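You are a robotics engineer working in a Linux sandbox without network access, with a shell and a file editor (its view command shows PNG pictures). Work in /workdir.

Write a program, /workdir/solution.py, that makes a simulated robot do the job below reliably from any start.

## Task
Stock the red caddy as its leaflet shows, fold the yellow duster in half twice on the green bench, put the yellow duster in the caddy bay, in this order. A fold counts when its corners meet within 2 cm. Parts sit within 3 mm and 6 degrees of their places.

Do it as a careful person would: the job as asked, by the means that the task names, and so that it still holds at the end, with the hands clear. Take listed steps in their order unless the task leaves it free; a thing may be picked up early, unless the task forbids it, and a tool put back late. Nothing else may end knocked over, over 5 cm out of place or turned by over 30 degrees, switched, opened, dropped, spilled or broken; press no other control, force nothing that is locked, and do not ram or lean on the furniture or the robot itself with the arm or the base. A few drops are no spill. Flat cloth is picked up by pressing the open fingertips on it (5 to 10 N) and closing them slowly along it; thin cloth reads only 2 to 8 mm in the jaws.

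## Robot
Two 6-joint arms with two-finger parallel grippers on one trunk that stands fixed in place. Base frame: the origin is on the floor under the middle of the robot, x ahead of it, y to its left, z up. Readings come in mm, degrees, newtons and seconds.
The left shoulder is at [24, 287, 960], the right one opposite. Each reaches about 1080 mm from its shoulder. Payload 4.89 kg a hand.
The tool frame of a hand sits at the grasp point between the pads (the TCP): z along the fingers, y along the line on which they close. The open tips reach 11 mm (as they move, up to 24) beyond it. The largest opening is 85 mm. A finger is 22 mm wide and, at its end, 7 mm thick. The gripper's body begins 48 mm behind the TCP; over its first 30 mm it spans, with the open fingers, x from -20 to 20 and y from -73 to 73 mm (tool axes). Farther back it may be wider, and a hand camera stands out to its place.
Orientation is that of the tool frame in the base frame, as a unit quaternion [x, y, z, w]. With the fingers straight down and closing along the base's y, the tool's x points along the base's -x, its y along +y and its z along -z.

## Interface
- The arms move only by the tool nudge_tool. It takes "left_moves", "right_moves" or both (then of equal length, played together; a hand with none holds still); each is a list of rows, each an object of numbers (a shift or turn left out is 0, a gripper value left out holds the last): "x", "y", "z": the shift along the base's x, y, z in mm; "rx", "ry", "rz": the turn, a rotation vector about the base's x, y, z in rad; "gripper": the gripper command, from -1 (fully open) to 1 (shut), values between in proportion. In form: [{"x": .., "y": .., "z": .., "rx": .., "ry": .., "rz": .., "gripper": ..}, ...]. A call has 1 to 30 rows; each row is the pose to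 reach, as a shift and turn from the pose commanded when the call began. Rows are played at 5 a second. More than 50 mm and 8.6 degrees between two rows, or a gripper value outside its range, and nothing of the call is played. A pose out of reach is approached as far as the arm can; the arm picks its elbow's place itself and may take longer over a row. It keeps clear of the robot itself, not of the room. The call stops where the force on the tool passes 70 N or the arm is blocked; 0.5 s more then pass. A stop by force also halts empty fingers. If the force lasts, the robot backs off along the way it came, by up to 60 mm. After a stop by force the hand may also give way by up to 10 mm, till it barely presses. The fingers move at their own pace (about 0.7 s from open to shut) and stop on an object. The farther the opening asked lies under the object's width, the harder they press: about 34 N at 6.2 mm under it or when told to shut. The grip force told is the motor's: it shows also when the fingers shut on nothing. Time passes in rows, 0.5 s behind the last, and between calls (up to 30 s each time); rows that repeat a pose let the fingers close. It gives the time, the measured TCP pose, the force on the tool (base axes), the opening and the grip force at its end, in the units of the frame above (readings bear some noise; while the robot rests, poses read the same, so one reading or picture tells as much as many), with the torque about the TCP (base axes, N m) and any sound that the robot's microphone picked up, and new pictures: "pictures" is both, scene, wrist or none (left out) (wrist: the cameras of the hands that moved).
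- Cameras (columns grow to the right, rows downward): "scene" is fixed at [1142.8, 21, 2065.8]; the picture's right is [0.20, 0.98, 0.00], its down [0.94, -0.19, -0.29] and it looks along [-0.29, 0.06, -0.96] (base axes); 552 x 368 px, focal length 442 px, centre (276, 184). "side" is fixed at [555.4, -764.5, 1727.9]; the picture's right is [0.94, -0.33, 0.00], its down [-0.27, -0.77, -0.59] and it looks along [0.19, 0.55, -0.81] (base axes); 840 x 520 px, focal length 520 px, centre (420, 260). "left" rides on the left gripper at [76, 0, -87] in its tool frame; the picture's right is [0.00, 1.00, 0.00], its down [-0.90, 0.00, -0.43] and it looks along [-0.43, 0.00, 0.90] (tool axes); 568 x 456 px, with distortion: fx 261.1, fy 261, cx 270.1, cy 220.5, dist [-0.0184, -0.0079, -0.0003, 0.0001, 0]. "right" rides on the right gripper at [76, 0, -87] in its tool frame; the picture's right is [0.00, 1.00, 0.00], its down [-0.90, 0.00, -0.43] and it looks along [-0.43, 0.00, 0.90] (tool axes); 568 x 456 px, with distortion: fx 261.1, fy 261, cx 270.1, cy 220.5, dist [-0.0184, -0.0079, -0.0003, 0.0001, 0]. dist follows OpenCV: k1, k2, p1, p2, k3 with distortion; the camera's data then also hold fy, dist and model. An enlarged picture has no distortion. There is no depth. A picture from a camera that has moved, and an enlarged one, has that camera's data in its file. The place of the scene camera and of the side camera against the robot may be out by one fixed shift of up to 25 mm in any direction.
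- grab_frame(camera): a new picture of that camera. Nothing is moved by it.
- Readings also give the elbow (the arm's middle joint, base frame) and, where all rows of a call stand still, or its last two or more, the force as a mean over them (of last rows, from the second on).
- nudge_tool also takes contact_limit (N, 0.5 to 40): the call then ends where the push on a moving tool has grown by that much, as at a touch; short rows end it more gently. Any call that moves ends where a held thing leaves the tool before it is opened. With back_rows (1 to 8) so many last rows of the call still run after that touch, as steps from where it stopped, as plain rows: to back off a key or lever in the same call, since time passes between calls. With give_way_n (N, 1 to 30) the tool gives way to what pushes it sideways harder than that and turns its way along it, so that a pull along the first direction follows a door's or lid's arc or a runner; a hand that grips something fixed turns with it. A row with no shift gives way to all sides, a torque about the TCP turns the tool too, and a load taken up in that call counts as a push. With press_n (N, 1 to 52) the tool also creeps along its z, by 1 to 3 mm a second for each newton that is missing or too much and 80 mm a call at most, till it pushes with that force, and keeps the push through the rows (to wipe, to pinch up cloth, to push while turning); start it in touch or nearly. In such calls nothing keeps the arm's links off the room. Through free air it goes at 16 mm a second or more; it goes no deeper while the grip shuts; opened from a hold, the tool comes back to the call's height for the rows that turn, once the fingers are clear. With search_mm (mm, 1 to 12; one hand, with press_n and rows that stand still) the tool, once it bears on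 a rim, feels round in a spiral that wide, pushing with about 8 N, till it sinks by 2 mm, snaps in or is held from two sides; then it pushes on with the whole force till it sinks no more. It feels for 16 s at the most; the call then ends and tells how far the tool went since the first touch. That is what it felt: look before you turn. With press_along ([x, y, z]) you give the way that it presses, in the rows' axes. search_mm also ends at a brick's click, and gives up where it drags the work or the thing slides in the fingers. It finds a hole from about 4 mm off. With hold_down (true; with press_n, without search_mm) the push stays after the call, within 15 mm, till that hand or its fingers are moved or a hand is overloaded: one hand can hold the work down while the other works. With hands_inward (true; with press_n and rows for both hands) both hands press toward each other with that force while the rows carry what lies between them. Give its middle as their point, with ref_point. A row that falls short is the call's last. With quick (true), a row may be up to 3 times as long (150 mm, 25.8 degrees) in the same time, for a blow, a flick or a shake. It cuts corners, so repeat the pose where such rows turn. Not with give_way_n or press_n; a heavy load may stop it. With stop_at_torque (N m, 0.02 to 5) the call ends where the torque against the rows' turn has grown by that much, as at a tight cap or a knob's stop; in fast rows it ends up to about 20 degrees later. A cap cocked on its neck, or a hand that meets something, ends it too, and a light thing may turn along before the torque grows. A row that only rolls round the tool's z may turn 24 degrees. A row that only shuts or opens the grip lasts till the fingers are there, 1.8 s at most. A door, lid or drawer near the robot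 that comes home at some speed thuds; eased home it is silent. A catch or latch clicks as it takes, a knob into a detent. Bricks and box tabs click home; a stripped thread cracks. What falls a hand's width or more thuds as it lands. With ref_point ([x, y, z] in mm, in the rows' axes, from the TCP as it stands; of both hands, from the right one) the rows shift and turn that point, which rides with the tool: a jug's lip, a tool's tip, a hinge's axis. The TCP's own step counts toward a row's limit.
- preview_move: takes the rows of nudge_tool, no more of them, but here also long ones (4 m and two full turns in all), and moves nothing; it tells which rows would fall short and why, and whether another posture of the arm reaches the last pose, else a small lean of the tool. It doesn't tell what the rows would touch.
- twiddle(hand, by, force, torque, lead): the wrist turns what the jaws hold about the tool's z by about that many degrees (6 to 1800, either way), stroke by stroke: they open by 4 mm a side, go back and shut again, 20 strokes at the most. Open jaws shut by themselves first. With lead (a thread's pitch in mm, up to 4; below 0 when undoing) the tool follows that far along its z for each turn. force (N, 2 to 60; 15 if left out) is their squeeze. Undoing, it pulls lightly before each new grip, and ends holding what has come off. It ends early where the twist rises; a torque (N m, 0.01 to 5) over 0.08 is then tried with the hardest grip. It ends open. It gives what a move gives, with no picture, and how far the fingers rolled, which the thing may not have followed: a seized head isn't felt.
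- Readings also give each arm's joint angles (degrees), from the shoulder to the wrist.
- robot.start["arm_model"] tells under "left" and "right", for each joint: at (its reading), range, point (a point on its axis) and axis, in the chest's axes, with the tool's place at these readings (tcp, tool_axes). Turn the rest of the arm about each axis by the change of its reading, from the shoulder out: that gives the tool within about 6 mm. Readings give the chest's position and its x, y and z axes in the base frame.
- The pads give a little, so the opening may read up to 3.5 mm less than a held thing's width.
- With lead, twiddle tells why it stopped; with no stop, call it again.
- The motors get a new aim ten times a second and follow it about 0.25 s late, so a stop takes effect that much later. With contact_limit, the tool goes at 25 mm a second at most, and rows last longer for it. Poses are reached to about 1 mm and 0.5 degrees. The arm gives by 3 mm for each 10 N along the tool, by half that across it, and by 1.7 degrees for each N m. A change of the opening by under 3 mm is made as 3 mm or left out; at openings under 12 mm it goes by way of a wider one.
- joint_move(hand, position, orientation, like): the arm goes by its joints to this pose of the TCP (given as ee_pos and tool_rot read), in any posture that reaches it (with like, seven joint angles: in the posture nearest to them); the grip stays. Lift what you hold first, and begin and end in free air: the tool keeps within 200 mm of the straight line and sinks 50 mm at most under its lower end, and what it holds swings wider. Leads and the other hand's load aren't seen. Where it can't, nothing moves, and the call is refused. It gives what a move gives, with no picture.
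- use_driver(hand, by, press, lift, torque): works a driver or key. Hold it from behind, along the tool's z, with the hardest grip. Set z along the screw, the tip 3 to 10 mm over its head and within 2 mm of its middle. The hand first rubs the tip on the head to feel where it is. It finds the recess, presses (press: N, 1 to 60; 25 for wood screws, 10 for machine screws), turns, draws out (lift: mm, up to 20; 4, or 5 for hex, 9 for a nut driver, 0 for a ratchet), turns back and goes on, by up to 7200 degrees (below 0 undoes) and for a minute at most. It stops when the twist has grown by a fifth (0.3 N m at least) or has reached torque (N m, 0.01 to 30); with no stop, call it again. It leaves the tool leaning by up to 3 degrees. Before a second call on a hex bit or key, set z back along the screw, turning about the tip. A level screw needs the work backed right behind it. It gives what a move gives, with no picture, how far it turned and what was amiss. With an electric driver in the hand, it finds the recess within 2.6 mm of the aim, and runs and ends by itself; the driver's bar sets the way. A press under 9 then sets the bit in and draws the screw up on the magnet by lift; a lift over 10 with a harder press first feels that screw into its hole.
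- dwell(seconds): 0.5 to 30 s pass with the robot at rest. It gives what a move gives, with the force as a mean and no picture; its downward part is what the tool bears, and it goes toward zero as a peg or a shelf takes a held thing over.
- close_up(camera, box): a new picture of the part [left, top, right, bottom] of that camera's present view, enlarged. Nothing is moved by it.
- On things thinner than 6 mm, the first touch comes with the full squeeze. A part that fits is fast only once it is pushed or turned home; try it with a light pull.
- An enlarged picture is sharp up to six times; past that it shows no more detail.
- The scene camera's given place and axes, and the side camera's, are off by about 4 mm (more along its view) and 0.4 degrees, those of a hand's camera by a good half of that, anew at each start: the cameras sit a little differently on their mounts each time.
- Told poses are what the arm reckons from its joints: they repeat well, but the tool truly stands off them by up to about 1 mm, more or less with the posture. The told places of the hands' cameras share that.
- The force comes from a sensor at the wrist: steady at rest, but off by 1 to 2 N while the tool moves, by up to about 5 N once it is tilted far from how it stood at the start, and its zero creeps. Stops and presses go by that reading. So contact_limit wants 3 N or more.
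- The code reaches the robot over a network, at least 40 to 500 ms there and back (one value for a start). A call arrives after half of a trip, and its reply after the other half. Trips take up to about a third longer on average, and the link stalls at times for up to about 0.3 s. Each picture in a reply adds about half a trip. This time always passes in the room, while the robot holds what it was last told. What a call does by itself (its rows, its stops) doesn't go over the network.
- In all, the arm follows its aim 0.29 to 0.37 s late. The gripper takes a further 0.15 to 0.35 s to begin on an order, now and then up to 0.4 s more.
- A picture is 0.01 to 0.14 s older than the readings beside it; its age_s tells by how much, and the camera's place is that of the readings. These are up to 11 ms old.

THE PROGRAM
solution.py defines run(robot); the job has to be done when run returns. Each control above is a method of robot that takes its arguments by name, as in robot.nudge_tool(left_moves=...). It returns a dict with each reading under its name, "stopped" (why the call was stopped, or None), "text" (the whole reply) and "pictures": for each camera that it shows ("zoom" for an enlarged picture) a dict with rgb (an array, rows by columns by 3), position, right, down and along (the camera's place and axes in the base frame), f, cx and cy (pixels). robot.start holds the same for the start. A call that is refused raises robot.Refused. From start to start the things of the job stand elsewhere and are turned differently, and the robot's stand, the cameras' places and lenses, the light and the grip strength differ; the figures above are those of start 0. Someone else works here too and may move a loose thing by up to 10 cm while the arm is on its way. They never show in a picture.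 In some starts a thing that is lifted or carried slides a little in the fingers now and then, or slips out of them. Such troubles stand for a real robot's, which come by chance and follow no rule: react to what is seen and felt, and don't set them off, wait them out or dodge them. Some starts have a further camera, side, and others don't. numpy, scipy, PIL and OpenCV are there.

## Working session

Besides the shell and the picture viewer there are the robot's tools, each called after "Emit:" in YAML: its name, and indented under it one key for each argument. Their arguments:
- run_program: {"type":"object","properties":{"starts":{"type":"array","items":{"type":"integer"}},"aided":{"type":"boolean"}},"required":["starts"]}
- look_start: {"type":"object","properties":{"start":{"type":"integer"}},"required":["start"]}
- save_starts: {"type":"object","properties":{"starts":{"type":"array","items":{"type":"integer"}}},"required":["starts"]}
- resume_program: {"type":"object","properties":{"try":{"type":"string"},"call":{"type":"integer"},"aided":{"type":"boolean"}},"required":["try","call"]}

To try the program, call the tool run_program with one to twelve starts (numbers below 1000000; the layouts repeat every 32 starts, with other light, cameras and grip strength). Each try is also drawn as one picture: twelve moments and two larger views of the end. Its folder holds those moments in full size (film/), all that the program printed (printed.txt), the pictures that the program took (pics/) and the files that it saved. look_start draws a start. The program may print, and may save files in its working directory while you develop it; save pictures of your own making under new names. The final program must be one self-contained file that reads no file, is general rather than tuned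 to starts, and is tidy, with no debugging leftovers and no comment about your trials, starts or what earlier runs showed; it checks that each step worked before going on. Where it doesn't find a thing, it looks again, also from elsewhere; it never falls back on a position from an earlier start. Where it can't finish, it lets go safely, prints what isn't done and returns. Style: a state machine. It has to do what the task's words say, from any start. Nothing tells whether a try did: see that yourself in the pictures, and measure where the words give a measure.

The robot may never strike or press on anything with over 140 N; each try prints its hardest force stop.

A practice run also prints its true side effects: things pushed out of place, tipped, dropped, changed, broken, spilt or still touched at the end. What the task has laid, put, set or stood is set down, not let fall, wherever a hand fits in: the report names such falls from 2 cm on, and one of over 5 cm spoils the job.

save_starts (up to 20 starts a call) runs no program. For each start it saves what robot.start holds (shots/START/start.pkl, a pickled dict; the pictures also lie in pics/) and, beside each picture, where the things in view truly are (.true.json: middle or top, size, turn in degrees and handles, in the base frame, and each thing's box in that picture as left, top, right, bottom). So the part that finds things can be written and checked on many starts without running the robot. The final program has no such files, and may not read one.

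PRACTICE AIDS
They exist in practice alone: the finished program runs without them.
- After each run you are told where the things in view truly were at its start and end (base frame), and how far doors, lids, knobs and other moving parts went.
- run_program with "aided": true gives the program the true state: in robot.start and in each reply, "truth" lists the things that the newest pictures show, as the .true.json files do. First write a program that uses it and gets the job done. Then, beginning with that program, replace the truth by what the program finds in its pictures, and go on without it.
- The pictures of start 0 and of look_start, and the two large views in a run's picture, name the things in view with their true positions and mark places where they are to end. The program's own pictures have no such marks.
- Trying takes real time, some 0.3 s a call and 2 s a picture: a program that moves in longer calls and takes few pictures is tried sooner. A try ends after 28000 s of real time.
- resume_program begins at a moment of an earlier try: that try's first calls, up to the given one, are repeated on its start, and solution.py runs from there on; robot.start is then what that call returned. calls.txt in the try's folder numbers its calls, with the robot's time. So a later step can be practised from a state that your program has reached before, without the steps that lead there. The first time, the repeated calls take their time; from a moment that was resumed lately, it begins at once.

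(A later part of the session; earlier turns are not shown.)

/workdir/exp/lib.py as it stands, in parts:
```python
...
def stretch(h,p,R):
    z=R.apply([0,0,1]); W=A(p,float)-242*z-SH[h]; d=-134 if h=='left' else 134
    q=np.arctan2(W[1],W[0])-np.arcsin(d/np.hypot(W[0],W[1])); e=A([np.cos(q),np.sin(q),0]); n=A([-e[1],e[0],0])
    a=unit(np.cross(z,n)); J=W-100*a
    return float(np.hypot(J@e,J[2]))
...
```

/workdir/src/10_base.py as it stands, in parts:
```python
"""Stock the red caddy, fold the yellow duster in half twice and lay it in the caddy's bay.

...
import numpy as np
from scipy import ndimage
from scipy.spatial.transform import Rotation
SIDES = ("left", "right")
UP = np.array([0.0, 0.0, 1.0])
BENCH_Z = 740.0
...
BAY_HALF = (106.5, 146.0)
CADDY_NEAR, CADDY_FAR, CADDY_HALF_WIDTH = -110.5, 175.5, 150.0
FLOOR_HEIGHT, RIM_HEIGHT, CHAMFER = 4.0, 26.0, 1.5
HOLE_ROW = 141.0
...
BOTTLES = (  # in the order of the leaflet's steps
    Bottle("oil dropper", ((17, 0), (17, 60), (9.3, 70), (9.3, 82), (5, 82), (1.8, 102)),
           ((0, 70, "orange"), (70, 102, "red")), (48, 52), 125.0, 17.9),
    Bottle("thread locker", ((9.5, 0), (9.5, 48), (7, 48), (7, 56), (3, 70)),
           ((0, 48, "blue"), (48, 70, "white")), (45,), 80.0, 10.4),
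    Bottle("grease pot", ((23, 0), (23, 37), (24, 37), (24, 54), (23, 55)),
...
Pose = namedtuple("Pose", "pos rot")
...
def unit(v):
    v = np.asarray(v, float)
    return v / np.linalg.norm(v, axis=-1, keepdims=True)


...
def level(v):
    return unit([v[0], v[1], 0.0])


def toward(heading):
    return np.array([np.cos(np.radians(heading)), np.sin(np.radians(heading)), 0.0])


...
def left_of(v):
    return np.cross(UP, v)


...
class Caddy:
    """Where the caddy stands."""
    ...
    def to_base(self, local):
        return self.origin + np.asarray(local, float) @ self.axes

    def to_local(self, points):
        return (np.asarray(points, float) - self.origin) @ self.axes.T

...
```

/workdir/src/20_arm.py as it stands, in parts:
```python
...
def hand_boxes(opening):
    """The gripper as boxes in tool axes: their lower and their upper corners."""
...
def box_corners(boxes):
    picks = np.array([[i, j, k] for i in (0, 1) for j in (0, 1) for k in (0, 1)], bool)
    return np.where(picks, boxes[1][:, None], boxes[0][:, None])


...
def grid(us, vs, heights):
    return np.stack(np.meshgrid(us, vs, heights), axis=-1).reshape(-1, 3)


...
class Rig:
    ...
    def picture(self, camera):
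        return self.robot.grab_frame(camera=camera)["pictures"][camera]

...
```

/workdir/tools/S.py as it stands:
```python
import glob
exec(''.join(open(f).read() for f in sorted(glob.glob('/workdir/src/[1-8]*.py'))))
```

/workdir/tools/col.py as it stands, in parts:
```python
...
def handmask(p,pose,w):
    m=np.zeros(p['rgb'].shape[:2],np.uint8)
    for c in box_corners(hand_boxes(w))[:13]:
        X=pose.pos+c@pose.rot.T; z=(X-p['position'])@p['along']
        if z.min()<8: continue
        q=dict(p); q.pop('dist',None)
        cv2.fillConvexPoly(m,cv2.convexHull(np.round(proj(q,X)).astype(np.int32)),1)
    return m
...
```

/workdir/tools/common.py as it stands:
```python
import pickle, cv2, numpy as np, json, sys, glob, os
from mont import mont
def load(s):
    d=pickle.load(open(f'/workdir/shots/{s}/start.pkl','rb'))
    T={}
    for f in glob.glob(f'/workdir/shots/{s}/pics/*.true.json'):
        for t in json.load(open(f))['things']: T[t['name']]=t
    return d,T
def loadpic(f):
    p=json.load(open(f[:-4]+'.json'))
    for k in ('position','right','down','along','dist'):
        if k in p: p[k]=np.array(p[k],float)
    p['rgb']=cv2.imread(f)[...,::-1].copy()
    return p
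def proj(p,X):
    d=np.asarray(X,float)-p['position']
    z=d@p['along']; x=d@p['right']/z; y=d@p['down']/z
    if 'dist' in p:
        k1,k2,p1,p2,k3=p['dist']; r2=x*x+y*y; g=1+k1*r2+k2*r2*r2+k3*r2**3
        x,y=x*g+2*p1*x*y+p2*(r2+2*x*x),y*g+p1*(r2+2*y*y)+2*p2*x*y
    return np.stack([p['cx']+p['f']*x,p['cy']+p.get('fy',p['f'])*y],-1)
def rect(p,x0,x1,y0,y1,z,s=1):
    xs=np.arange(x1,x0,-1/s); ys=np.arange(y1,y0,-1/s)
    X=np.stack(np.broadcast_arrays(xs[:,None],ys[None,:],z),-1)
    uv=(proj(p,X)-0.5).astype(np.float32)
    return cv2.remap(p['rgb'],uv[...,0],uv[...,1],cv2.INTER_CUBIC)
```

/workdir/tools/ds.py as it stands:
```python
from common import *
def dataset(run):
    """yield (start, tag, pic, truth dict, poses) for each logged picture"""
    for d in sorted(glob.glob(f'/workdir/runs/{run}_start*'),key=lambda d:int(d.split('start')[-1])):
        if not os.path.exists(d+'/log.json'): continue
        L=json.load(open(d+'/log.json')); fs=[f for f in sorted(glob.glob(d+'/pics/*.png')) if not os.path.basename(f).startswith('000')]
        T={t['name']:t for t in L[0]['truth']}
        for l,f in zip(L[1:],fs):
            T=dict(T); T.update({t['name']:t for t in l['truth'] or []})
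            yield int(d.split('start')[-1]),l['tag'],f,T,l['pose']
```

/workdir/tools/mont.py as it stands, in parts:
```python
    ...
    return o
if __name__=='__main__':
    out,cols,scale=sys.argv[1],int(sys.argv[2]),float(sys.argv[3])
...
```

View /tmp/a.png

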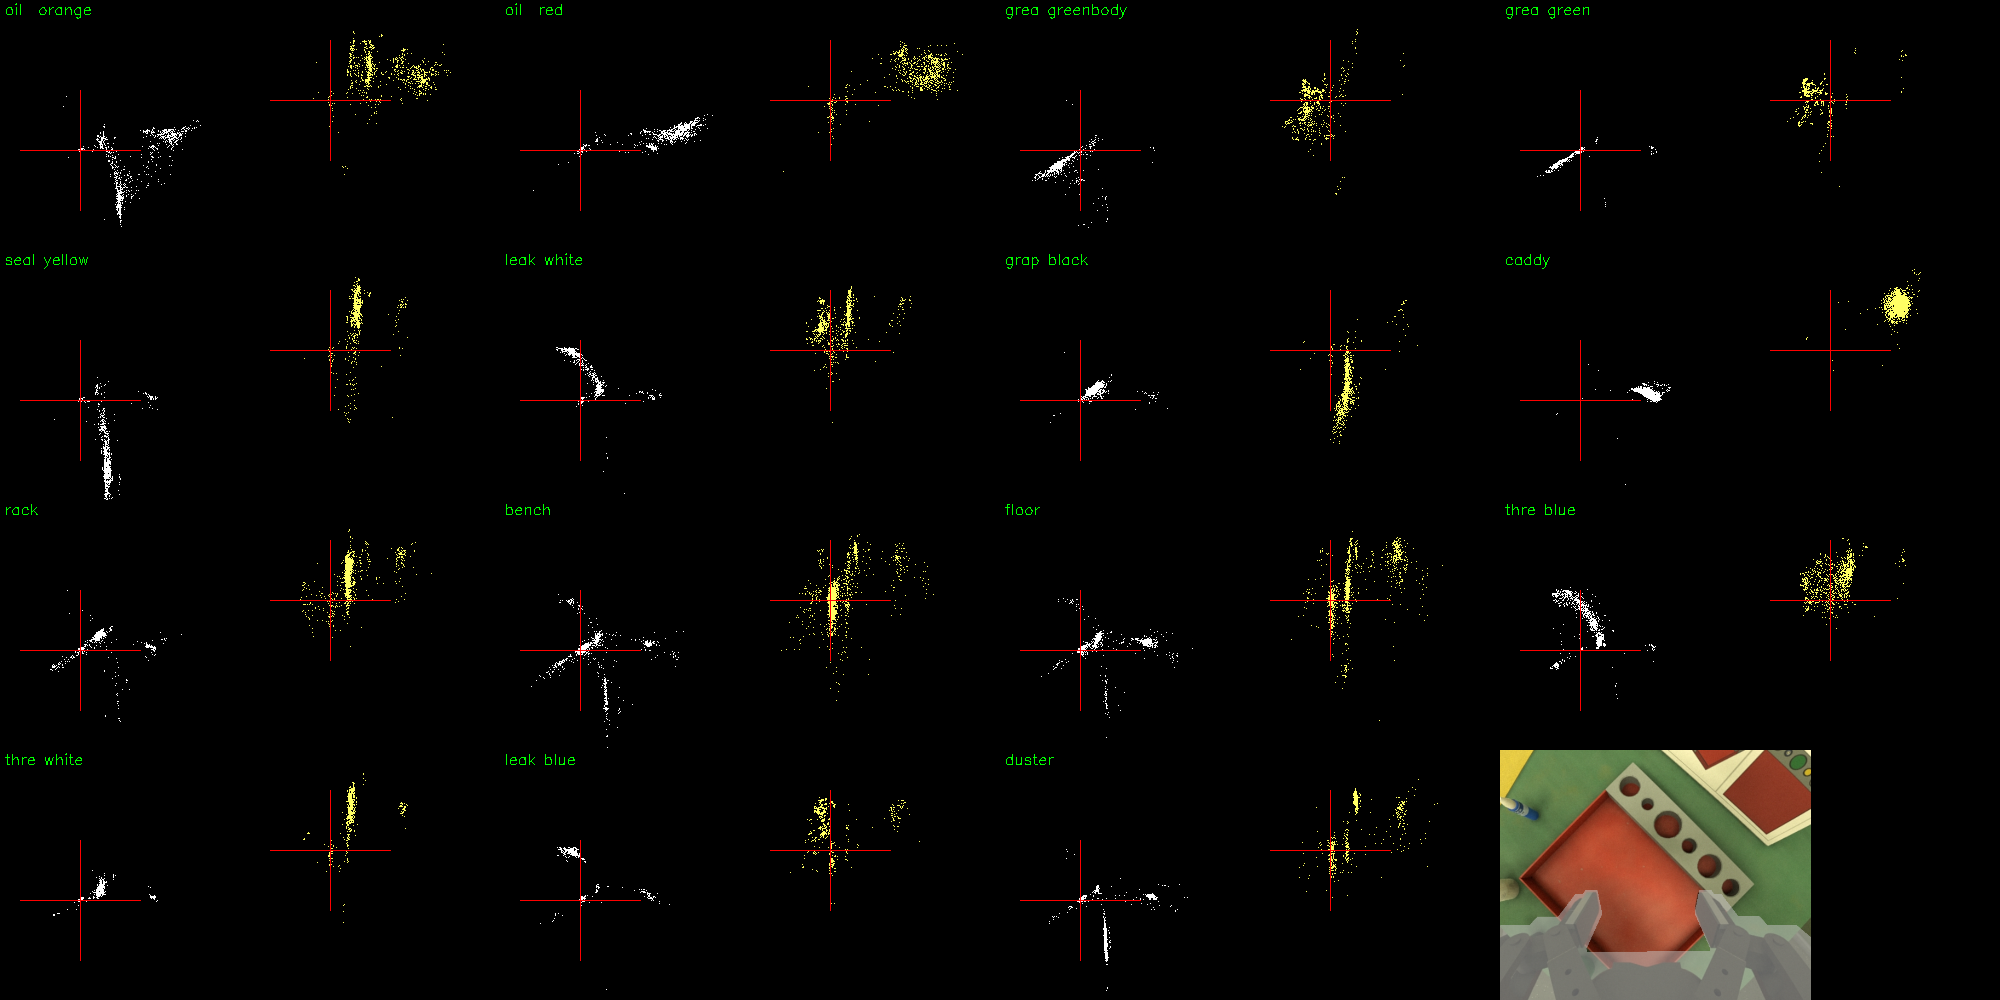

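```bash
cd /workdir; cat > src/40_view.py <<'E'
# ---------------------------------------------------------------- pictures

# A colour is a stretch between two points in (red / green, blue / green), as logarithms and
# against the bench's green in the same picture, and the width of that stretch.
COLOURS = {
    "bench": ((-0.04, -0.03), (0.05, 0.03), 0.08),
    "green": ((-0.28, -0.18), (-0.70, -0.50), 0.08),
    "grey": ((0.27, 0.17), (0.35, 0.27), 0.10),
    "yellow": ((0.40, -0.45), (0.50, -1.80), 0.10),
    "orange": ((0.66, -0.30), (0.82, -1.40), 0.10),
    "red": ((1.00, 0.05), (1.90, 0.45), 0.16),
    "blue": ((-0.50, 0.95), (0.00, 0.72), 0.15),
}
BENCH_GREEN = np.log([92.0, 132.0, 84.0])


def sample(image, pixels):
    """The image's values at these pixels; zero outside it."""
    flat = pixels.reshape(-1, 2).astype(np.float32)
    rows = np.pad(flat, ((0, -len(flat) % 1024), (0, 0))).reshape(-1, 1024, 2)
    values = cv2.remap(image, rows, None, cv2.INTER_LINEAR)
    return values.reshape((-1,) + image.shape[2:])[:len(flat)].reshape(pixels.shape[:-1] + image.shape[2:])


class View:
    """A picture with its camera, its colours and the part of it that the hand leaves free."""

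    def __init__(self, picture, hand=None, opening=0.0, mount=np.zeros(6)):
        self.told = Pose(np.array(picture["position"], float),
                         np.column_stack([unit(picture[axis]) for axis in ("right", "down", "along")]))
        self.focal = np.array([picture["f"], picture.get("fy", picture["f"])], float)
        self.centre = np.array([picture["cx"], picture["cy"]], float) - 0.5
        self.lens = tuple(picture.get("dist", (0.0,) * 5))
        self.remount(mount)
        self.rgb = cv2.GaussianBlur(np.asarray(picture["rgb"], np.float32), (0, 0), 0.7) + 4
        self.likeness = self.sort_colours()
        self.free = np.ones(self.rgb.shape[:2], np.float32)
        self.free[:2] = self.free[-2:] = self.free[:, :2] = self.free[:, -2:] = 0
        if hand is not None:
            self.hide(hand, opening)

    def remount(self, mount):
        """Correct the camera's place by a shift and a turn in its own axes."""
        self.eye = self.told.pos + self.told.rot @ mount[:3]
        self.axes = self.told.rot @ Rotation.from_rotvec(np.radians(mount[3:])).as_matrix()

    def sort_colours(self):
        logs = np.log(self.rgb)
        red, green, blue = logs.transpose(2, 0, 1)
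        bench = (green - red > 0.25) & (green - red < 0.58) & (green - blue > 0.3) & (green > 4.2)
        logs -= np.median(logs[bench], axis=0) if bench.mean() > 0.02 else BENCH_GREEN
        tint = logs[..., [0, 2]] - logs[..., [1]]
        weights = {}
        for name, (a, b, width) in COLOURS.items():
            a, b = np.float32(a), np.float32(b)
            share = np.clip((tint - a) @ (b - a) / ((b - a) @ (b - a)), 0, 1)
            weights[name] = (1 + ((tint - a - share[..., None] * (b - a)) ** 2).sum(axis=2) / width ** 2) ** -2
        total = sum(weights.values()) + 1e-3
        likeness = {name: weight / total for name, weight in weights.items()}
        likeness["black"] = likeness["grey"] * np.clip((0.3 - logs[..., 1]) / 0.4, 0, 1)
        likeness["white"] = likeness["grey"] * np.clip((logs[..., 1] + 0.3) / 0.4, 0, 1)
        return likeness

    def hide(self, hand, opening):
        for corners in box_corners(hand_boxes(opening)):
            local = (hand.pos + corners @ hand.rot.T - self.eye) @ self.axes
            if local[:, 2].min() > 8:
                pixels = self.centre + self.focal * local[:, :2] / local[:, 2:]
                cv2.fillConvexPoly(self.free, cv2.convexHull(np.round(pixels).astype(np.int32)), 0)
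        self.free = cv2.erode(self.free, np.ones((5, 5)))

    def project(self, points):
        x, y, z = np.moveaxis((points - self.eye) @ self.axes, -1, 0)
        z = np.maximum(z, 0.5 * np.hypot(x, y) + 1e-6)
        x, y = x / z, y / z
        k1, k2, p1, p2, k3 = self.lens
        square = x * x + y * y
        gain = 1 + square * (k1 + square * (k2 + square * k3))
        bent = (x * gain + 2 * p1 * x * y + p2 * (square + 2 * x * x),
                y * gain + 2 * p2 * x * y + p1 * (square + 2 * y * y))
        return np.stack(bent, axis=-1) * self.focal + self.centre

    def shows(self, points):
        return sample(self.free, self.project(points))

    def colour(self, name, points):
        """How much these points look like the colour; zero where they are not in view."""
        pixels = self.project(points)
        return sample(self.likeness[name], pixels) * sample(self.free, pixels)

    def edges(self, points, tangents, reach, gauge):
        """The pixels where `gauge` changes most across the given lines, the normals and the change."""
        pixels = self.project(points)
        normals = unit((self.project(points + tangents) - pixels)[:, ::-1] * [1, -1])
        offsets = np.arange(-reach - 1.0, reach + 1.01, 0.25)
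        line = pixels[:, None] + offsets[:, None] * normals[:, None]
        values = sample(gauge, line).reshape(len(points), len(offsets), -1)
        change = np.linalg.norm(values[:, 8:] - values[:, :-8], axis=2)
        peak = change.max(axis=1)
        weights = (change - 0.8 * peak[:, None]).clip(min=0)
        weights *= np.abs(offsets[4:-4] - offsets[4:-4][change.argmax(axis=1), None]) < 1.6
        found = weights @ offsets[4:-4] / (weights.sum(axis=1) + 1e-9)
        clear = (sample(self.free, line).min(axis=1) > 0.9) & (np.abs(found) < reach - 0.6)
        return pixels + found[:, None] * normals, normals, peak * clear


def mean_colour(views, name, points):
    """How much the points look like the colour, in the views that show them."""
    return (sum(view.colour(name, points) for view in views)
            / np.maximum(sum(view.shows(points) for view in views), 1.0))


# ---------------------------------------------------------------- finding the caddy and the bench

WORK_AREA = ((520.0, 1120.0), (-700.0, 700.0))


def search_caddy(views, step=12.0):
    """The caddy's rough place, from the colours of its bay, its rack and the bench around it."""
    (x0, x1), (y0, y1) = WORK_AREA
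    places = grid(np.arange(x0, x1, step), np.arange(y0, y1, step), [BENCH_Z])
    marks = (("red", 1.0, grid(np.linspace(-98, 98, 5), np.linspace(-138, 138, 6), [14])),
             ("grey", 0.5, grid([113, 169], np.linspace(-140, 140, 6), [RIM_HEIGHT])),
             ("red", -0.7, np.vstack([grid([-128, 192], np.linspace(-140, 140, 5), [14]),
                                      grid(np.linspace(-100, 100, 5), [-168, 168], [14])])))
    for headings in (np.arange(-40.0, 41.0, 10.0), np.arange(-44.0, 45.0, 2.0)):
        scores = np.array([sum(weight * mean_colour(views, name, places[:, None] + local @ Caddy(0, 0, h).axes).mean(axis=1)
                               for name, weight, local in marks) for h in headings])
        row, column = np.unravel_index(scores.argmax(), scores.shape)
        best = places[column]
        places = best + grid(*[np.arange(-18.0, 19.0, 3.0)] * 2, [0.0])
    return Caddy(best[0], best[1], headings[row]) if scores.max() > 0.75 else None


def caddy_lines(caddy, eye):
    """Points on the caddy's sharp edges as seen from the eye, and the edges' directions."""
    u, v, _ = caddy.to_local(eye)
    crosswise, lengthwise = np.arange(-140.0, 141.0, 7.0), np.arange(CADDY_NEAR + 8, CADDY_FAR - 6, 7.0)
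    lines = [(grid([CADDY_FAR], crosswise, [RIM_HEIGHT * (u < CADDY_FAR)]), (0, 1, 0)),
             (grid([CADDY_NEAR], crosswise, [RIM_HEIGHT * (u > CADDY_NEAR)]), (0, 1, 0)),
             (grid([BAY_HALF[0]], crosswise, [RIM_HEIGHT if u > BAY_HALF[0] else FLOOR_HEIGHT]), (0, 1, 0))]
    lines += [(grid(lengthwise, [sign * CADDY_HALF_WIDTH], [RIM_HEIGHT * (sign * v < CADDY_HALF_WIDTH)]), (1, 0, 0))
              for sign in (-1, 1)]
    ring = np.array([toward(angle) for angle in range(0, 360, 15)])
    lines += [([HOLE_ROW, bottle.hole, RIM_HEIGHT - CHAMFER] + bottle.hole_radius * ring, left_of(ring))
              for bottle in BOTTLES]
    return (np.vstack([points for points, _ in lines]),
            np.vstack([np.broadcast_to(tangent, points.shape) for points, tangent in lines]))


def fit_caddy(views, caddy, mount, calibrate=False, reaches=(8.0, 4.0, 2.5, 2.5)):
    """The caddy (and the camera's mount) that fit the edges best, and the share of them that agree."""
    start = np.concatenate([caddy.place, mount])
    values = start.copy()
    count = 9 if calibrate else 3
    slack = np.array([8.0, 8.0, 3.0, 1.0, 1.0, 1.0, 0.1, 0.1, 0.1])[:count]

    def misses(free):
        trial = np.concatenate([free, start[count:]])
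        gaps = []
        for view, (local, pixels, normals) in zip(views, matches):
            view.remount(trial[3:])
            gaps.append(((view.project(Caddy(*trial[:3]).to_base(local)) - pixels) * normals).sum(axis=1))
        return np.concatenate(gaps + [0.3 * (free - start[:count]) / slack])

    for reach in reaches:
        caddy, matches, shown = Caddy(*values[:3]), [], 0
        for view in views:
            view.remount(values[3:])
            local, tangents = caddy_lines(caddy, view.eye)
            pixels, normals, change = view.edges(caddy.to_base(local), tangents @ caddy.axes, reach, view.rgb)
            matches.append([part[change > 10] for part in (local, pixels, normals)])
            shown += view.shows(caddy.to_base(local)).sum()
        values[:count] = least_squares(misses, values[:count], loss="cauchy", f_scale=reach / 8, x_scale=slack).x
    agreeing = (np.abs(misses(values[:count])[:-count]) < 1.0).sum()
    return Caddy(*values[:3]), values[3:], agreeing / max(shown, 60)
E
sed -i 's/^from scipy import ndimage/from scipy import ndimage\nfrom scipy.optimize import least_squares/' src/10_base.py
cd tools; cat > cal.py <<'E'
from ds import *
from S import *
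import time,collections
np.set_printoptions(precision=2,suppress=True,linewidth=200)
def mkview(f,tag,P,mount=np.zeros(6)):
    side=tag.split()[0]; p=loadpic(f)
    return View(p,Pose(np.array(P[side][0]),np.array(P[side][1])),P[side][2],mount) if side in SIDES else View(p)
if __name__=='__main__':
  D=collections.defaultdict(list)
  for r in dataset('029'): D[r[0]].append(r[1:])
  out={}; R=collections.defaultdict(list)
  for s in D:
    t0=time.time()
    V=[mkview(f,tag,P) for tag,f,T,P in D[s][:3]]; T=D[s][0][2]; tr=np.array(T['red caddy']['centre'][:2])-[32.5,0]
    sc=View(loadpic(f'/workdir/runs/029_start{s}/pics/000_scene.png')); c0=search_caddy([sc]); t1=time.time()
    c1=search_caddy(V); t2=time.time()
    c,m,q=fit_caddy(V,c1,np.zeros(6),True); out[s]=(c.place,m)
    print(s,c0 and c0.place-[*tr,0],c1.place-[*tr,0],c.place-[*tr,0],m,round(q,2),np.diff([t0,t1,t2,time.time()]))
    for k,v in enumerate(V):
        local,tg=caddy_lines(c,v.eye); px,n,ch=v.edges(c.to_base(local),tg@c.axes,2.5,v.rgb)
        out_=np.cross(tg,UP); e=((px-v.project(c.to_base(local)))*n).sum(1)/((v.project(c.to_base(local+out_))-v.project(c.to_base(local)))*n).sum(1)
        for L,o,ee,cc in zip(local,out_,e,ch):
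            if cc<10: continue
            if abs(L[2]-24.5)<.1:
                b=min(BOTTLES,key=lambda b:np.hypot(L[0]-141,L[1]-b.hole)-b.hole_radius); R['hole '+b.name[:4]].append((ee,*o[:2],o@(c.to_local(v.eye)-L)/v.eye[2]))
            else: R[(('u',L[0]) if o[0] else ('v',L[1],L[0]>106),L[2])].append(ee)
    if s==0:
        v=V[2]; im=cv2.resize(loadpic(D[s][2][1])['rgb'][...,::-1],None,fx=3,fy=3,interpolation=cv2.INTER_CUBIC)
        for p in (v.project(c.to_base(local))+.5)*3: cv2.circle(im,tuple(p.astype(int)),1,(255,255,0),-1)
        cv2.imwrite('/tmp/a.png',im[:900,100:1500])
  pickle.dump(out,open('/tmp/cal.pkl','wb'))
  for k,a in R.items():
    a=np.array(a)
    if a.ndim==1: print(str(k).replace('np.float64',''),len(a),np.percentile(a,[25,50,75]))
    else:
        sol=least_squares(lambda x:a[:,0]-x[0]-a[:,1:3]@x[1:],np.zeros(3),loss='cauchy',f_scale=.3); print(k,len(a),'dr,du,dv',sol.x,np.percentile(sol.fun,[25,75]),'near',np.median(a[a[:,3]>0,0]),'far',np.median(a[a[:,3]<0,0]))
E
python3 cal.py
```

```text
0 [2.5 5.  0. ] [-0.5 -1.   0. ] [ 2.98  1.61 -0.04] [ 2.1  -2.37 -5.69 -0.5  -0.13 -0.18] 0.79 [0.57 1.23 0.12]
1 [-3.5 -2.   0. ] [-3.5 -5.   0. ] [ 2.85  0.61 -0.41] [ 0.25 -4.37 -6.94 -0.42 -0.21  0.07] 0.78 [0.57 1.12 0.16]
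2 [-11.5  -4.    0. ] [-2.5 -1.   0. ] [ 3.71  1.   -0.64] [ 2.27 -4.52 -2.33 -0.15 -0.06  0.49] 0.79 [0.56 1.16 0.15]
3 [-3.5  6.   0. ] [-0.5 -3.   0. ] [ 2.68  0.29 -0.62] [ 0.67 -3.51 -5.05 -0.11 -0.26  0.74] 0.79 [0.55 1.09 0.14]
4 [  0.5 -12.    0. ] [0.5 0.  0. ] [ 2.69  1.12 -0.25] [ 2.23 -1.6  -2.19 -0.42 -0.01  0.14] 0.78 [0.54 1.07 0.18]
5 [17.5  1.   0. ] [-3.5 -2.   0. ] [ 1.32  0.77 -0.27] [ 3.17 -3.24 -6.57 -0.36 -0.11  0.36] 0.8 [0.55 0.99 0.12]
6 [-12.5   0.    0. ] [2.5 3.  0. ] [ 2.56 -0.05 -0.78] [ 3.3  -0.32 -3.62 -0.16 -0.37  0.68] 0.77 [0.53 1.01 0.13]
8 [  2.5 -10.    0. ] [-6.5 -1.   0. ] [ 2.39  0.86 -0.68] [ 1.53 -0.96 -9.43 -0.34  0.17  0.5 ] 0.8 [0.53 1.06 0.16]
9 [11.5 -6.   0. ] [2.5 0.  0. ] [ 2.31  1.1  -0.1 ] [-0.52 -0.26  0.3  -0.3  -0.14 -0.03] 0.77 [0.5  0.97 0.14]
10 [  5.5 -10.    0. ] [2.5 2.  0. ] [ 3.45  0.98 -0.23] [ 0.13 -0.12 -1.38 -0.17 -0.25  0.1 ] 0.81 [0.49 0.97 0.14]
11 [  2.5 -24.    0. ] [-6.5  3.   0. ] [ 1.58  0.79 -0.52] [ 3.08 -1.18  0.69 -0.19  0.03  0.75] 0.81 [0.49 0.96 0.13]
12 [ 2.5 12.   0. ] [-0.5 -3.   0. ] [ 2.37 -0.42 -0.79] [ 0.27  0.71 -7.66  0.02 -0.09  0.74] 0.79 [0.5  0.99 0.14]
(('u', (175.5)), (26.0)) 1308 [-0.28 -0.12 -0.02]
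(('u', (-110.5)), (26.0)) 883 [-0.57 -0.13  0.26]
(('u', (106.5)), (4.0)) 883 [0.08 0.28 0.48]
(('v', (-150.0), np.False_), (26.0)) 772 [-0.44 -0.28 -0.14]
(('v', (150.0), np.False_), (26.0)) 703 [0.17 1.37 2.47]
hole oil  715 dr,du,dv [ 0.33 -0.07 -0.27] [-0.4   0.31] near 0.3692594536105414 far 0.31526887841702833
hole thre 861 dr,du,dv [0.19 0.09 0.21] [-0.26  0.31] near 0.03635850095395063 far 0.3398330043441593
hole grea 863 dr,du,dv [ 0.34  0.13 -0.16] [-0.21  0.3 ] near 0.23122753929458148 far 0.47657677764580725
hole seal 686 dr,du,dv [ 0.24  0.16 -0.  ] [-0.26  0.3 ] near 0.14956555401053312 far 0.3605359189747445
hole leak 576 dr,du,dv [ 0.37  0.08 -0.71] [-0.22  0.27] near 0.20957786468191422 far 0.6312833609315889
hole grap 566 dr,du,dv [ 0.19  0.11 -1.5 ] [-0.2   0.24] near -0.6187967080858392 far 1.0423250992913018
(('v', (150.0), np.True_), (26.0)) 171 [-1.33 -0.53 -0.3 ]
(('v', (-150.0), np.True_), (26.0)) 76 [2.47 2.56 2.65]
```

View /tmp/a.png

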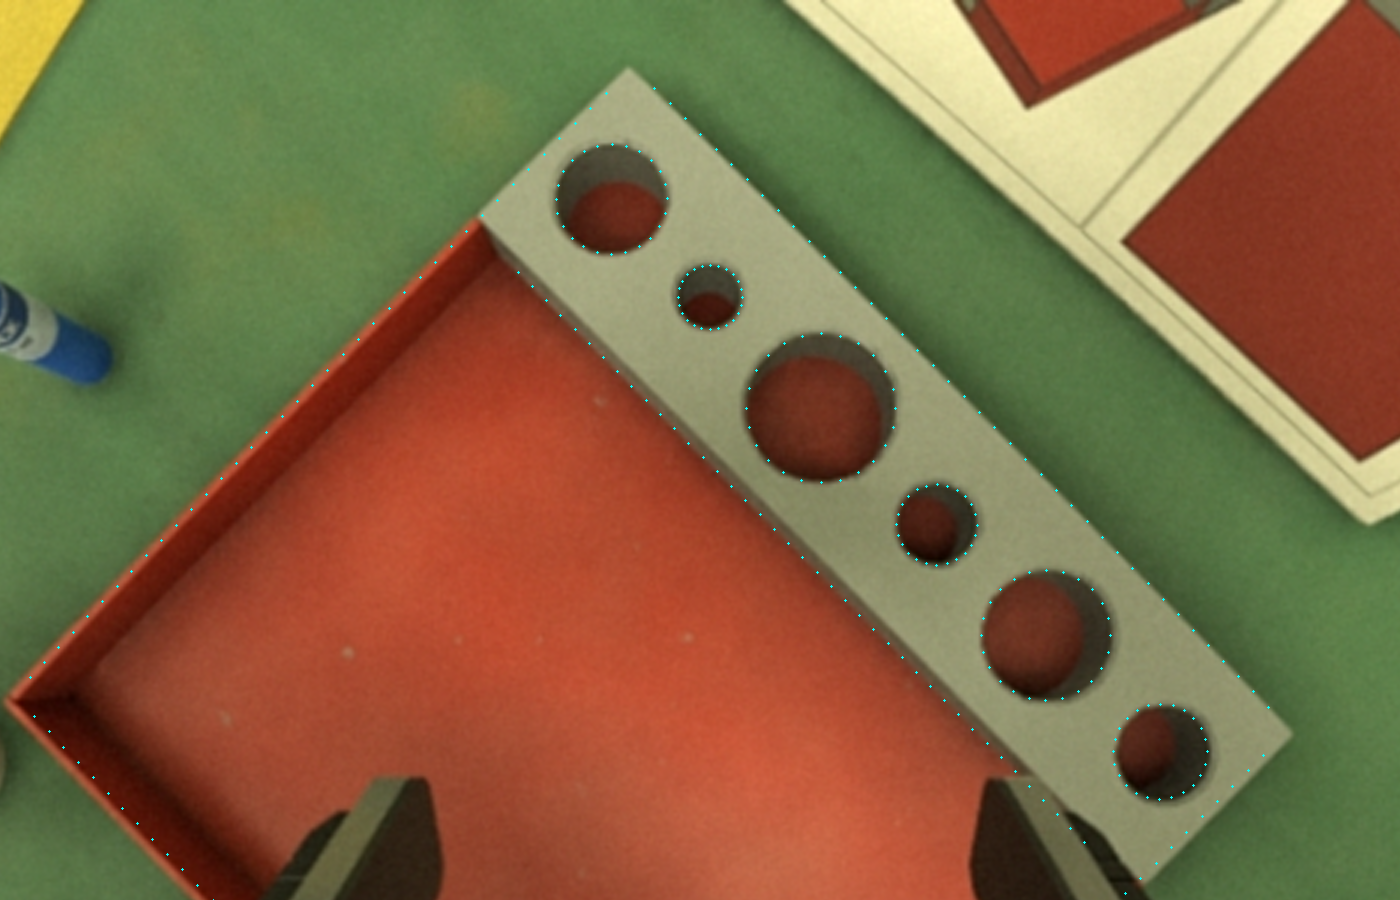

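```bash
cd /workdir; python3 - <<'E'
s=open('src/40_view.py').read()
s=s.replace('''        self.likeness = self.sort_colours()
''','''        self.greenness = self.rgb[..., 1] - self.rgb[..., 0]
        self.likeness = self.sort_colours()
''')
a=s.index('def caddy_lines'); b=s.index('def fit_caddy')
s=s[:a]+'''def caddy_edges(view, caddy, reach):
    """Points on the caddy's outline and on its holes' rims, and what the view shows across them."""
    u, v, _ = caddy.to_local(view.eye)
    crosswise, lengthwise = np.arange(-140.0, 141.0, 7.0), np.arange(CADDY_NEAR + 8, CADDY_FAR - 6, 7.0)
    ends = np.vstack([grid([CADDY_FAR], crosswise, [RIM_HEIGHT * (u < CADDY_FAR)]),
                      grid([CADDY_NEAR], crosswise, [RIM_HEIGHT * (u > CADDY_NEAR)]),
                      grid([BAY_HALF[0]], crosswise, [RIM_HEIGHT if u > BAY_HALF[0] else FLOOR_HEIGHT])])
    sides = np.vstack([grid(lengthwise, [sign * CADDY_HALF_WIDTH], [RIM_HEIGHT * (sign * v < CADDY_HALF_WIDTH)])
                       for sign in (-1, 1)])
    ring = np.array([toward(angle) for angle in range(0, 360, 15)])
    rims = np.vstack([[HOLE_ROW, bottle.hole, RIM_HEIGHT] + bottle.hole_radius * ring for bottle in BOTTLES])
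    lines = ((ends, toward(90), view.greenness), (sides, toward(0), view.greenness),
             (rims, np.tile(left_of(ring), (len(BOTTLES), 1)), view.rgb[..., 1]))
    found = [(local, *view.edges(caddy.to_base(local), tangents @ caddy.axes, reach, gauge))
             for local, tangents, gauge in lines]
    return [np.concatenate(part) for part in zip(*found)]


'''+s[b:]
s=s.replace('''            local, tangents = caddy_lines(caddy, view.eye)
            pixels, normals, change = view.edges(caddy.to_base(local), tangents @ caddy.axes, reach, view.rgb)
            matches.append([part[change > 10] for''','''            local, pixels, normals, change = caddy_edges(view, caddy, reach)
            matches.append([part[change > 6] for''')
s=s.replace('''        values = sample(gauge, line).reshape(len(points), len(offsets), -1)
        change = np.linalg.norm(values[:, 8:] - values[:, :-8], axis=2)
''','''        values = sample(gauge, line)
        change = np.abs(values[:, 8:] - values[:, :-8])
''')
open('src/40_view.py','w').write(s)
s=open('tools/cal.py').read()
a=s.index("        local,tg=caddy_lines"); b=s.index("    if s==0:")
s=s[:a]+'''        local,px,n,ch=caddy_edges(v,c,3.5)
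        for L,p,nn,cc in zip(local,px,n,ch):
            if cc<6: continue
            hole=115<L[0]<170 and abs(L[1])<149
            if hole: b=min(BOTTLES,key=lambda b:abs(np.hypot(L[0]-HOLE_ROW,L[1]-b.hole)-b.hole_radius)); o=level(L-[HOLE_ROW,b.hole,0])
            else: o=toward(90) if abs(L[1])>149 else toward(0)
            q0=v.project(c.to_base(L)); ee=(p-q0)@nn/((v.project(c.to_base(L+o))-q0)@nn)
            if hole: R['hole '+b.name[:4]].append((ee,*o[:2],o@(c.to_local(v.eye)-L)/(v.eye[2]-766)))
            else: R[(('u',L[0]) if o[0]>.5 else ('v',L[1],L[0]>106),L[2],k==2)].append(ee)
'''+s[b:]
s=s.replace("x[0]-a[:,1:3]@x[1:],np.zeros(3)","x[0]-a[:,1:4]@x[1:],np.zeros(4)")
open('tools/cal.py','w').write(s)
E
cd tools; python3 cal.py
```

```text
0 [2.5 5.  0. ] [-0.5 -1.   0. ] [-0.03 -0.    0.  ] [ 0.87  0.87 -1.14 -0.08  0.01 -0.08] 0.86 [0.51 1.01 0.16]
1 [-3.5 -2.   0. ] [-3.5 -5.   0. ] [ 0.11 -0.54 -0.24] [-0.74 -0.97 -3.05  0.03 -0.1  -0.01] 0.9 [0.45 0.94 0.09]
2 [-11.5  -4.    0. ] [-2.5 -1.   0. ] [ 0.68  0.43 -0.15] [ 0.81 -2.13  2.1   0.15  0.08  0.05] 0.88 [0.51 1.03 0.09]
3 [-3.5  6.   0. ] [-0.5 -3.   0. ] [-0.42 -0.38 -0.23] [-0.4  -0.75 -0.12  0.25 -0.16  0.42] 0.87 [0.5  0.99 0.08]
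4 [  0.5 -12.    0. ] [0.5 0.  0. ] [-0.12 -0.   -0.1 ] [1.2  1.66 1.8  0.02 0.1  0.08] 0.84 [0.47 0.93 0.09]
5 [17.5  1.   0. ] [-3.5 -2.   0. ] [-1.51 -0.53 -0.22] [ 2.3   0.57 -2.34  0.15 -0.02  0.44] 0.87 [0.5  0.94 0.09]
6 [-12.5   0.    0. ] [2.5 3.  0. ] [-0.81 -0.54 -0.21] [ 0.94  1.29  1.68  0.04 -0.13  0.18] 0.89 [0.49 1.   0.09]
8 [  2.5 -10.    0. ] [-6.5 -1.   0. ] [-0.51 -0.18 -0.55] [ 0.3   1.96 -4.97  0.05  0.3   0.46] 0.88 [0.51 1.06 0.1 ]
9 [11.5 -6.   0. ] [2.5 0.  0. ] [-0.72 -0.15 -0.07] [-1.9   3.19  5.02  0.18  0.02  0.01] 0.87 [0.5  1.05 0.14]
10 [  5.5 -10.    0. ] [2.5 2.  0. ] [ 0.89 -0.43 -0.18] [-0.47  3.15  2.16  0.27 -0.18  0.17] 0.91 [0.51 1.02 0.11]
11 [  2.5 -24.    0. ] [-6.5  3.   0. ] [-1.39  0.3  -0.05] [1.57 0.86 5.13 0.08 0.18 0.35] 0.86 [0.49 1.03 0.09]
12 [ 2.5 12.   0. ] [-0.5 -3.   0. ] [-0.88 -1.02 -0.29] [-1.3   3.1  -2.63  0.32  0.07  0.29] 0.9 [0.49 1.01 0.09]
(('u', (175.5)), (26.0), False) 801 [0.27 0.5  0.74]
(('u', (-110.5)), (26.0), False) 984 [-0.43 -0.34 -0.24]
(('u', (106.5)), (4.0), False) 649 [1.23 1.32 1.42]
(('v', (-150.0), np.False_), (26.0), False) 720 [-0.25 -0.14 -0.05]
(('v', (-150.0), np.True_), (26.0), False) 132 [-0.47 -0.31 -0.17]
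(('v', (150.0), np.False_), (26.0), False) 609 [0.04 0.13 0.23]
hole oil  710 dr,du,dv [-0.06  0.08 -1.48  0.39] [-0.14  0.15] near 1.188800818357671 far -0.8704377616903973
hole thre 864 dr,du,dv [ 0.06 -0.03 -0.31  0.25] [-0.14  0.13] near 0.24696762877826564 far -0.18018050382179737
hole grea 864 dr,du,dv [-0.03 -0.15  0.12  0.09] [-0.16  0.15] near 0.07006369192694532 far -0.11986946034419317
hole seal 668 dr,du,dv [-0.02 -0.12  1.04  0.03] [-0.16  0.17] near 0.3735197713428642 far -0.15295775581691926
hole leak 576 dr,du,dv [-0.03 -0.14  1.3   0.14] [-0.18  0.19] near 0.7549597256014988 far -0.6608344737583021
hole grap 571 dr,du,dv [-0.04  0.16  1.22  0.76] [-0.23  0.24] near 0.9530046395557769 far -0.8574132484990364
(('v', (150.0), np.True_), (26.0), False) 108 [-0.06  0.13  0.35]
(('u', (175.5)), (26.0), True) 448 [-0.17 -0.01  0.18]
(('u', (-110.5)), (26.0), True) 132 [0.2  0.26 0.39]
(('u', (106.5)), (4.0), True) 403 [0.98 1.07 1.16]
(('v', (-150.0), np.False_), (26.0), True) 45 [0.4  0.55 0.68]
(('v', (-150.0), np.True_), (26.0), True) 85 [-0.08  0.04  0.26]
(('v', (150.0), np.False_), (26.0), True) 360 [-0.18 -0.13 -0.08]
(('v', (150.0), np.True_), (26.0), True) 108 [0.04 0.15 0.24]
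```

```bash
cd /workdir/tools; cat > dims.py <<'E'
from cal import *
D=collections.defaultdict(list)
for r in dataset('029'): D[r[0]].append(r[1:])
cal=pickle.load(open('/tmp/cal.pkl','rb')); obs=[]; TR=[]
for i,s in enumerate(D):
    T=D[s][0][2]; TR.append([*(np.array(T['red caddy']['centre'][:2])-[32.5,0]),0]); c=Caddy(*cal[s][0])
    recs=D[s][:3]+[r for r in D[s] if r[0].startswith('right') and ('over oil' in r[0] or 'after oil' in r[0] or 'hover thread' in r[0] or 'hover oil' in r[0] or 'after thread' in r[0])]
    for k,(tag,f,T,P) in enumerate(recs):
        v=mkview(f,tag,P,cal[s][1]); local,px,n,ch=caddy_edges(v,c,4.0); ok=ch>8
        if k>2:
            g=np.abs(((v.project(c.to_base(local))-px)*n).sum(1)); ok&=(g<3)&~((local[:,1]>65)&(local[:,1]<149)&(local[:,0]>115)&(local[:,0]<170))
        local,px,n=local[ok],px[ok],n[ok]
        if len(local)<20: continue
        J=np.zeros((len(local),3,26))
        for j,L in enumerate(local):
            if 115<L[0]<170 and abs(L[1])<149:
                b=int(np.argmin([abs(np.hypot(L[0]-HOLE_ROW,L[1]-b.hole)-b.hole_radius) for b in BOTTLES])); o=level(L-[HOLE_ROW,BOTTLES[b].hole,0])
                J[j,1,b]=1; J[j,:,6+b]=o; J[j,0,12]=1; J[j,2,13]=1
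            elif abs(L[1])>149: J[j,1,14 if L[0]<106 else 15]=np.sign(L[1]); J[j,2,16 if L[0]<106 else 17]=L[2]>20
            elif L[0]>170: J[j,0,18]=1; J[j,2,17]=L[2]>20
            elif L[0]<0: J[j,0,19 if L[2]>20 else 22]=1; J[j,2,16]=L[2]>20
            else: J[j,0,20 if L[2]<20 else 21]=1; J[j,2,23 if L[2]<20 else 17]=1
        v.rgb=v.likeness=None; obs.append((i,v,local,px,n,J))
TR=np.array(TR); N=len(TR); print(len(obs),sum(len(o[2]) for o in obs))
# linearise
rows=[];rhs=[]; nv=len(obs); P=26+9*N+3*nv
for k,(i,v,local,px,n,J) in enumerate(obs):
    s=list(D)[i]; x0=np.r_[cal[s][0],cal[s][1]]
    def res(x,dl=0,dv=0):
        v.remount(x[3:]); return ((v.project(Caddy(*x[:3]).to_base(local+dl)+dv)-px)*n).sum(1)
    r=res(x0); A=np.zeros((len(r),P))
    for j in range(9): e=np.zeros(9); e[j]=.01; A[:,26+9*i+j]=(res(x0+e)-r)/.01
    G=np.stack([(res(x0,.01*e)-r)/.01 for e in np.eye(3)],1); A[:,:26]=np.einsum('ni,nij->nj',G,J); A[:,26+9*N+3*k:26+9*N+3*k+3]=G
    rows.append(A); rhs.append(-r)
A=np.vstack(rows); b=np.concatenate(rhs)
X0=np.array([np.r_[cal[s][0]-TR[i],cal[s][1]] for i,s in enumerate(D)]).ravel()
sig=np.r_[np.full(26,3.),np.tile([.3,.3,.03,2,2,3,.2,.2,.2],N),np.full(3*nv,.5)]; mu=np.r_[np.zeros(26),-X0,np.zeros(3*nv)]
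w=np.ones(len(b))
for it in range(8):
    W=w/1.0**2; H=A.T@(A*W[:,None])+np.diag(sig**-2.); x=np.linalg.solve(H,A.T@(W*b)+mu/sig**2); r=A@x-b; w=1/(1+(r/.4)**2)
sd=np.sqrt(np.diag(np.linalg.inv(H)))
print('rms',np.median(abs(r))); print('hole v',x[:6],sd[:6]); print('radius',x[6:12])
for j,nm in enumerate('holeu holez wallv rackv wallz rackz faru nearu racknear_low racknear_top near_low floorz'.split()): print(nm,x[12+j].round(2),sd[12+j].round(2))
M=(x[26:26+9*N]+X0).reshape(N,9); print(M[:,3:]); print('view offs',x[26+9*N:].reshape(-1,3).std(0))
E
python3 dims.py
```

```text
73 12265
rms 0.09231212632989494
hole v [-1.01  0.03  0.32  0.95  0.95  0.9 ] [0.1  0.08 0.06 0.08 0.09 0.1 ]
radius [0.02 0.1  0.04 0.03 0.05 0.  ]
holeu 0.21 0.15
holez -1.97 0.35
wallv 0.22 0.09
rackv 0.41 0.12
wallz -1.03 0.43
rackz -1.02 0.43
faru 0.25 0.2
nearu -0.65 0.13
racknear_low 0.87 0.16
racknear_top 0.76 0.17
near_low 0.08 0.2
floorz -0.41 0.39
[[ 1.1   0.3  -0.88 -0.19  0.01 -0.11]
 [-0.59 -1.95 -2.48 -0.1  -0.14 -0.27]
 [ 0.36 -1.83  2.66  0.15  0.11 -0.1 ]
 [-0.48 -1.86  0.34  0.11 -0.16  0.15]
 [ 1.18  0.89  2.37 -0.09  0.08 -0.04]
 [ 2.26 -1.09 -1.71 -0.03 -0.03  0.15]
 [ 1.28  0.33  2.06 -0.05 -0.18 -0.05]
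 [ 0.01  0.83 -4.53 -0.08  0.31 -0.1 ]
 [-1.81  2.02  5.26  0.03  0.03 -0.09]
 [-0.74  2.12  2.79  0.1  -0.2  -0.03]
 [ 2.12  0.03  5.67 -0.01  0.13  0.28]
 [-1.08  1.32 -2.18  0.12  0.02 -0.03]]
view offs [0.26 0.21 0.21]
```

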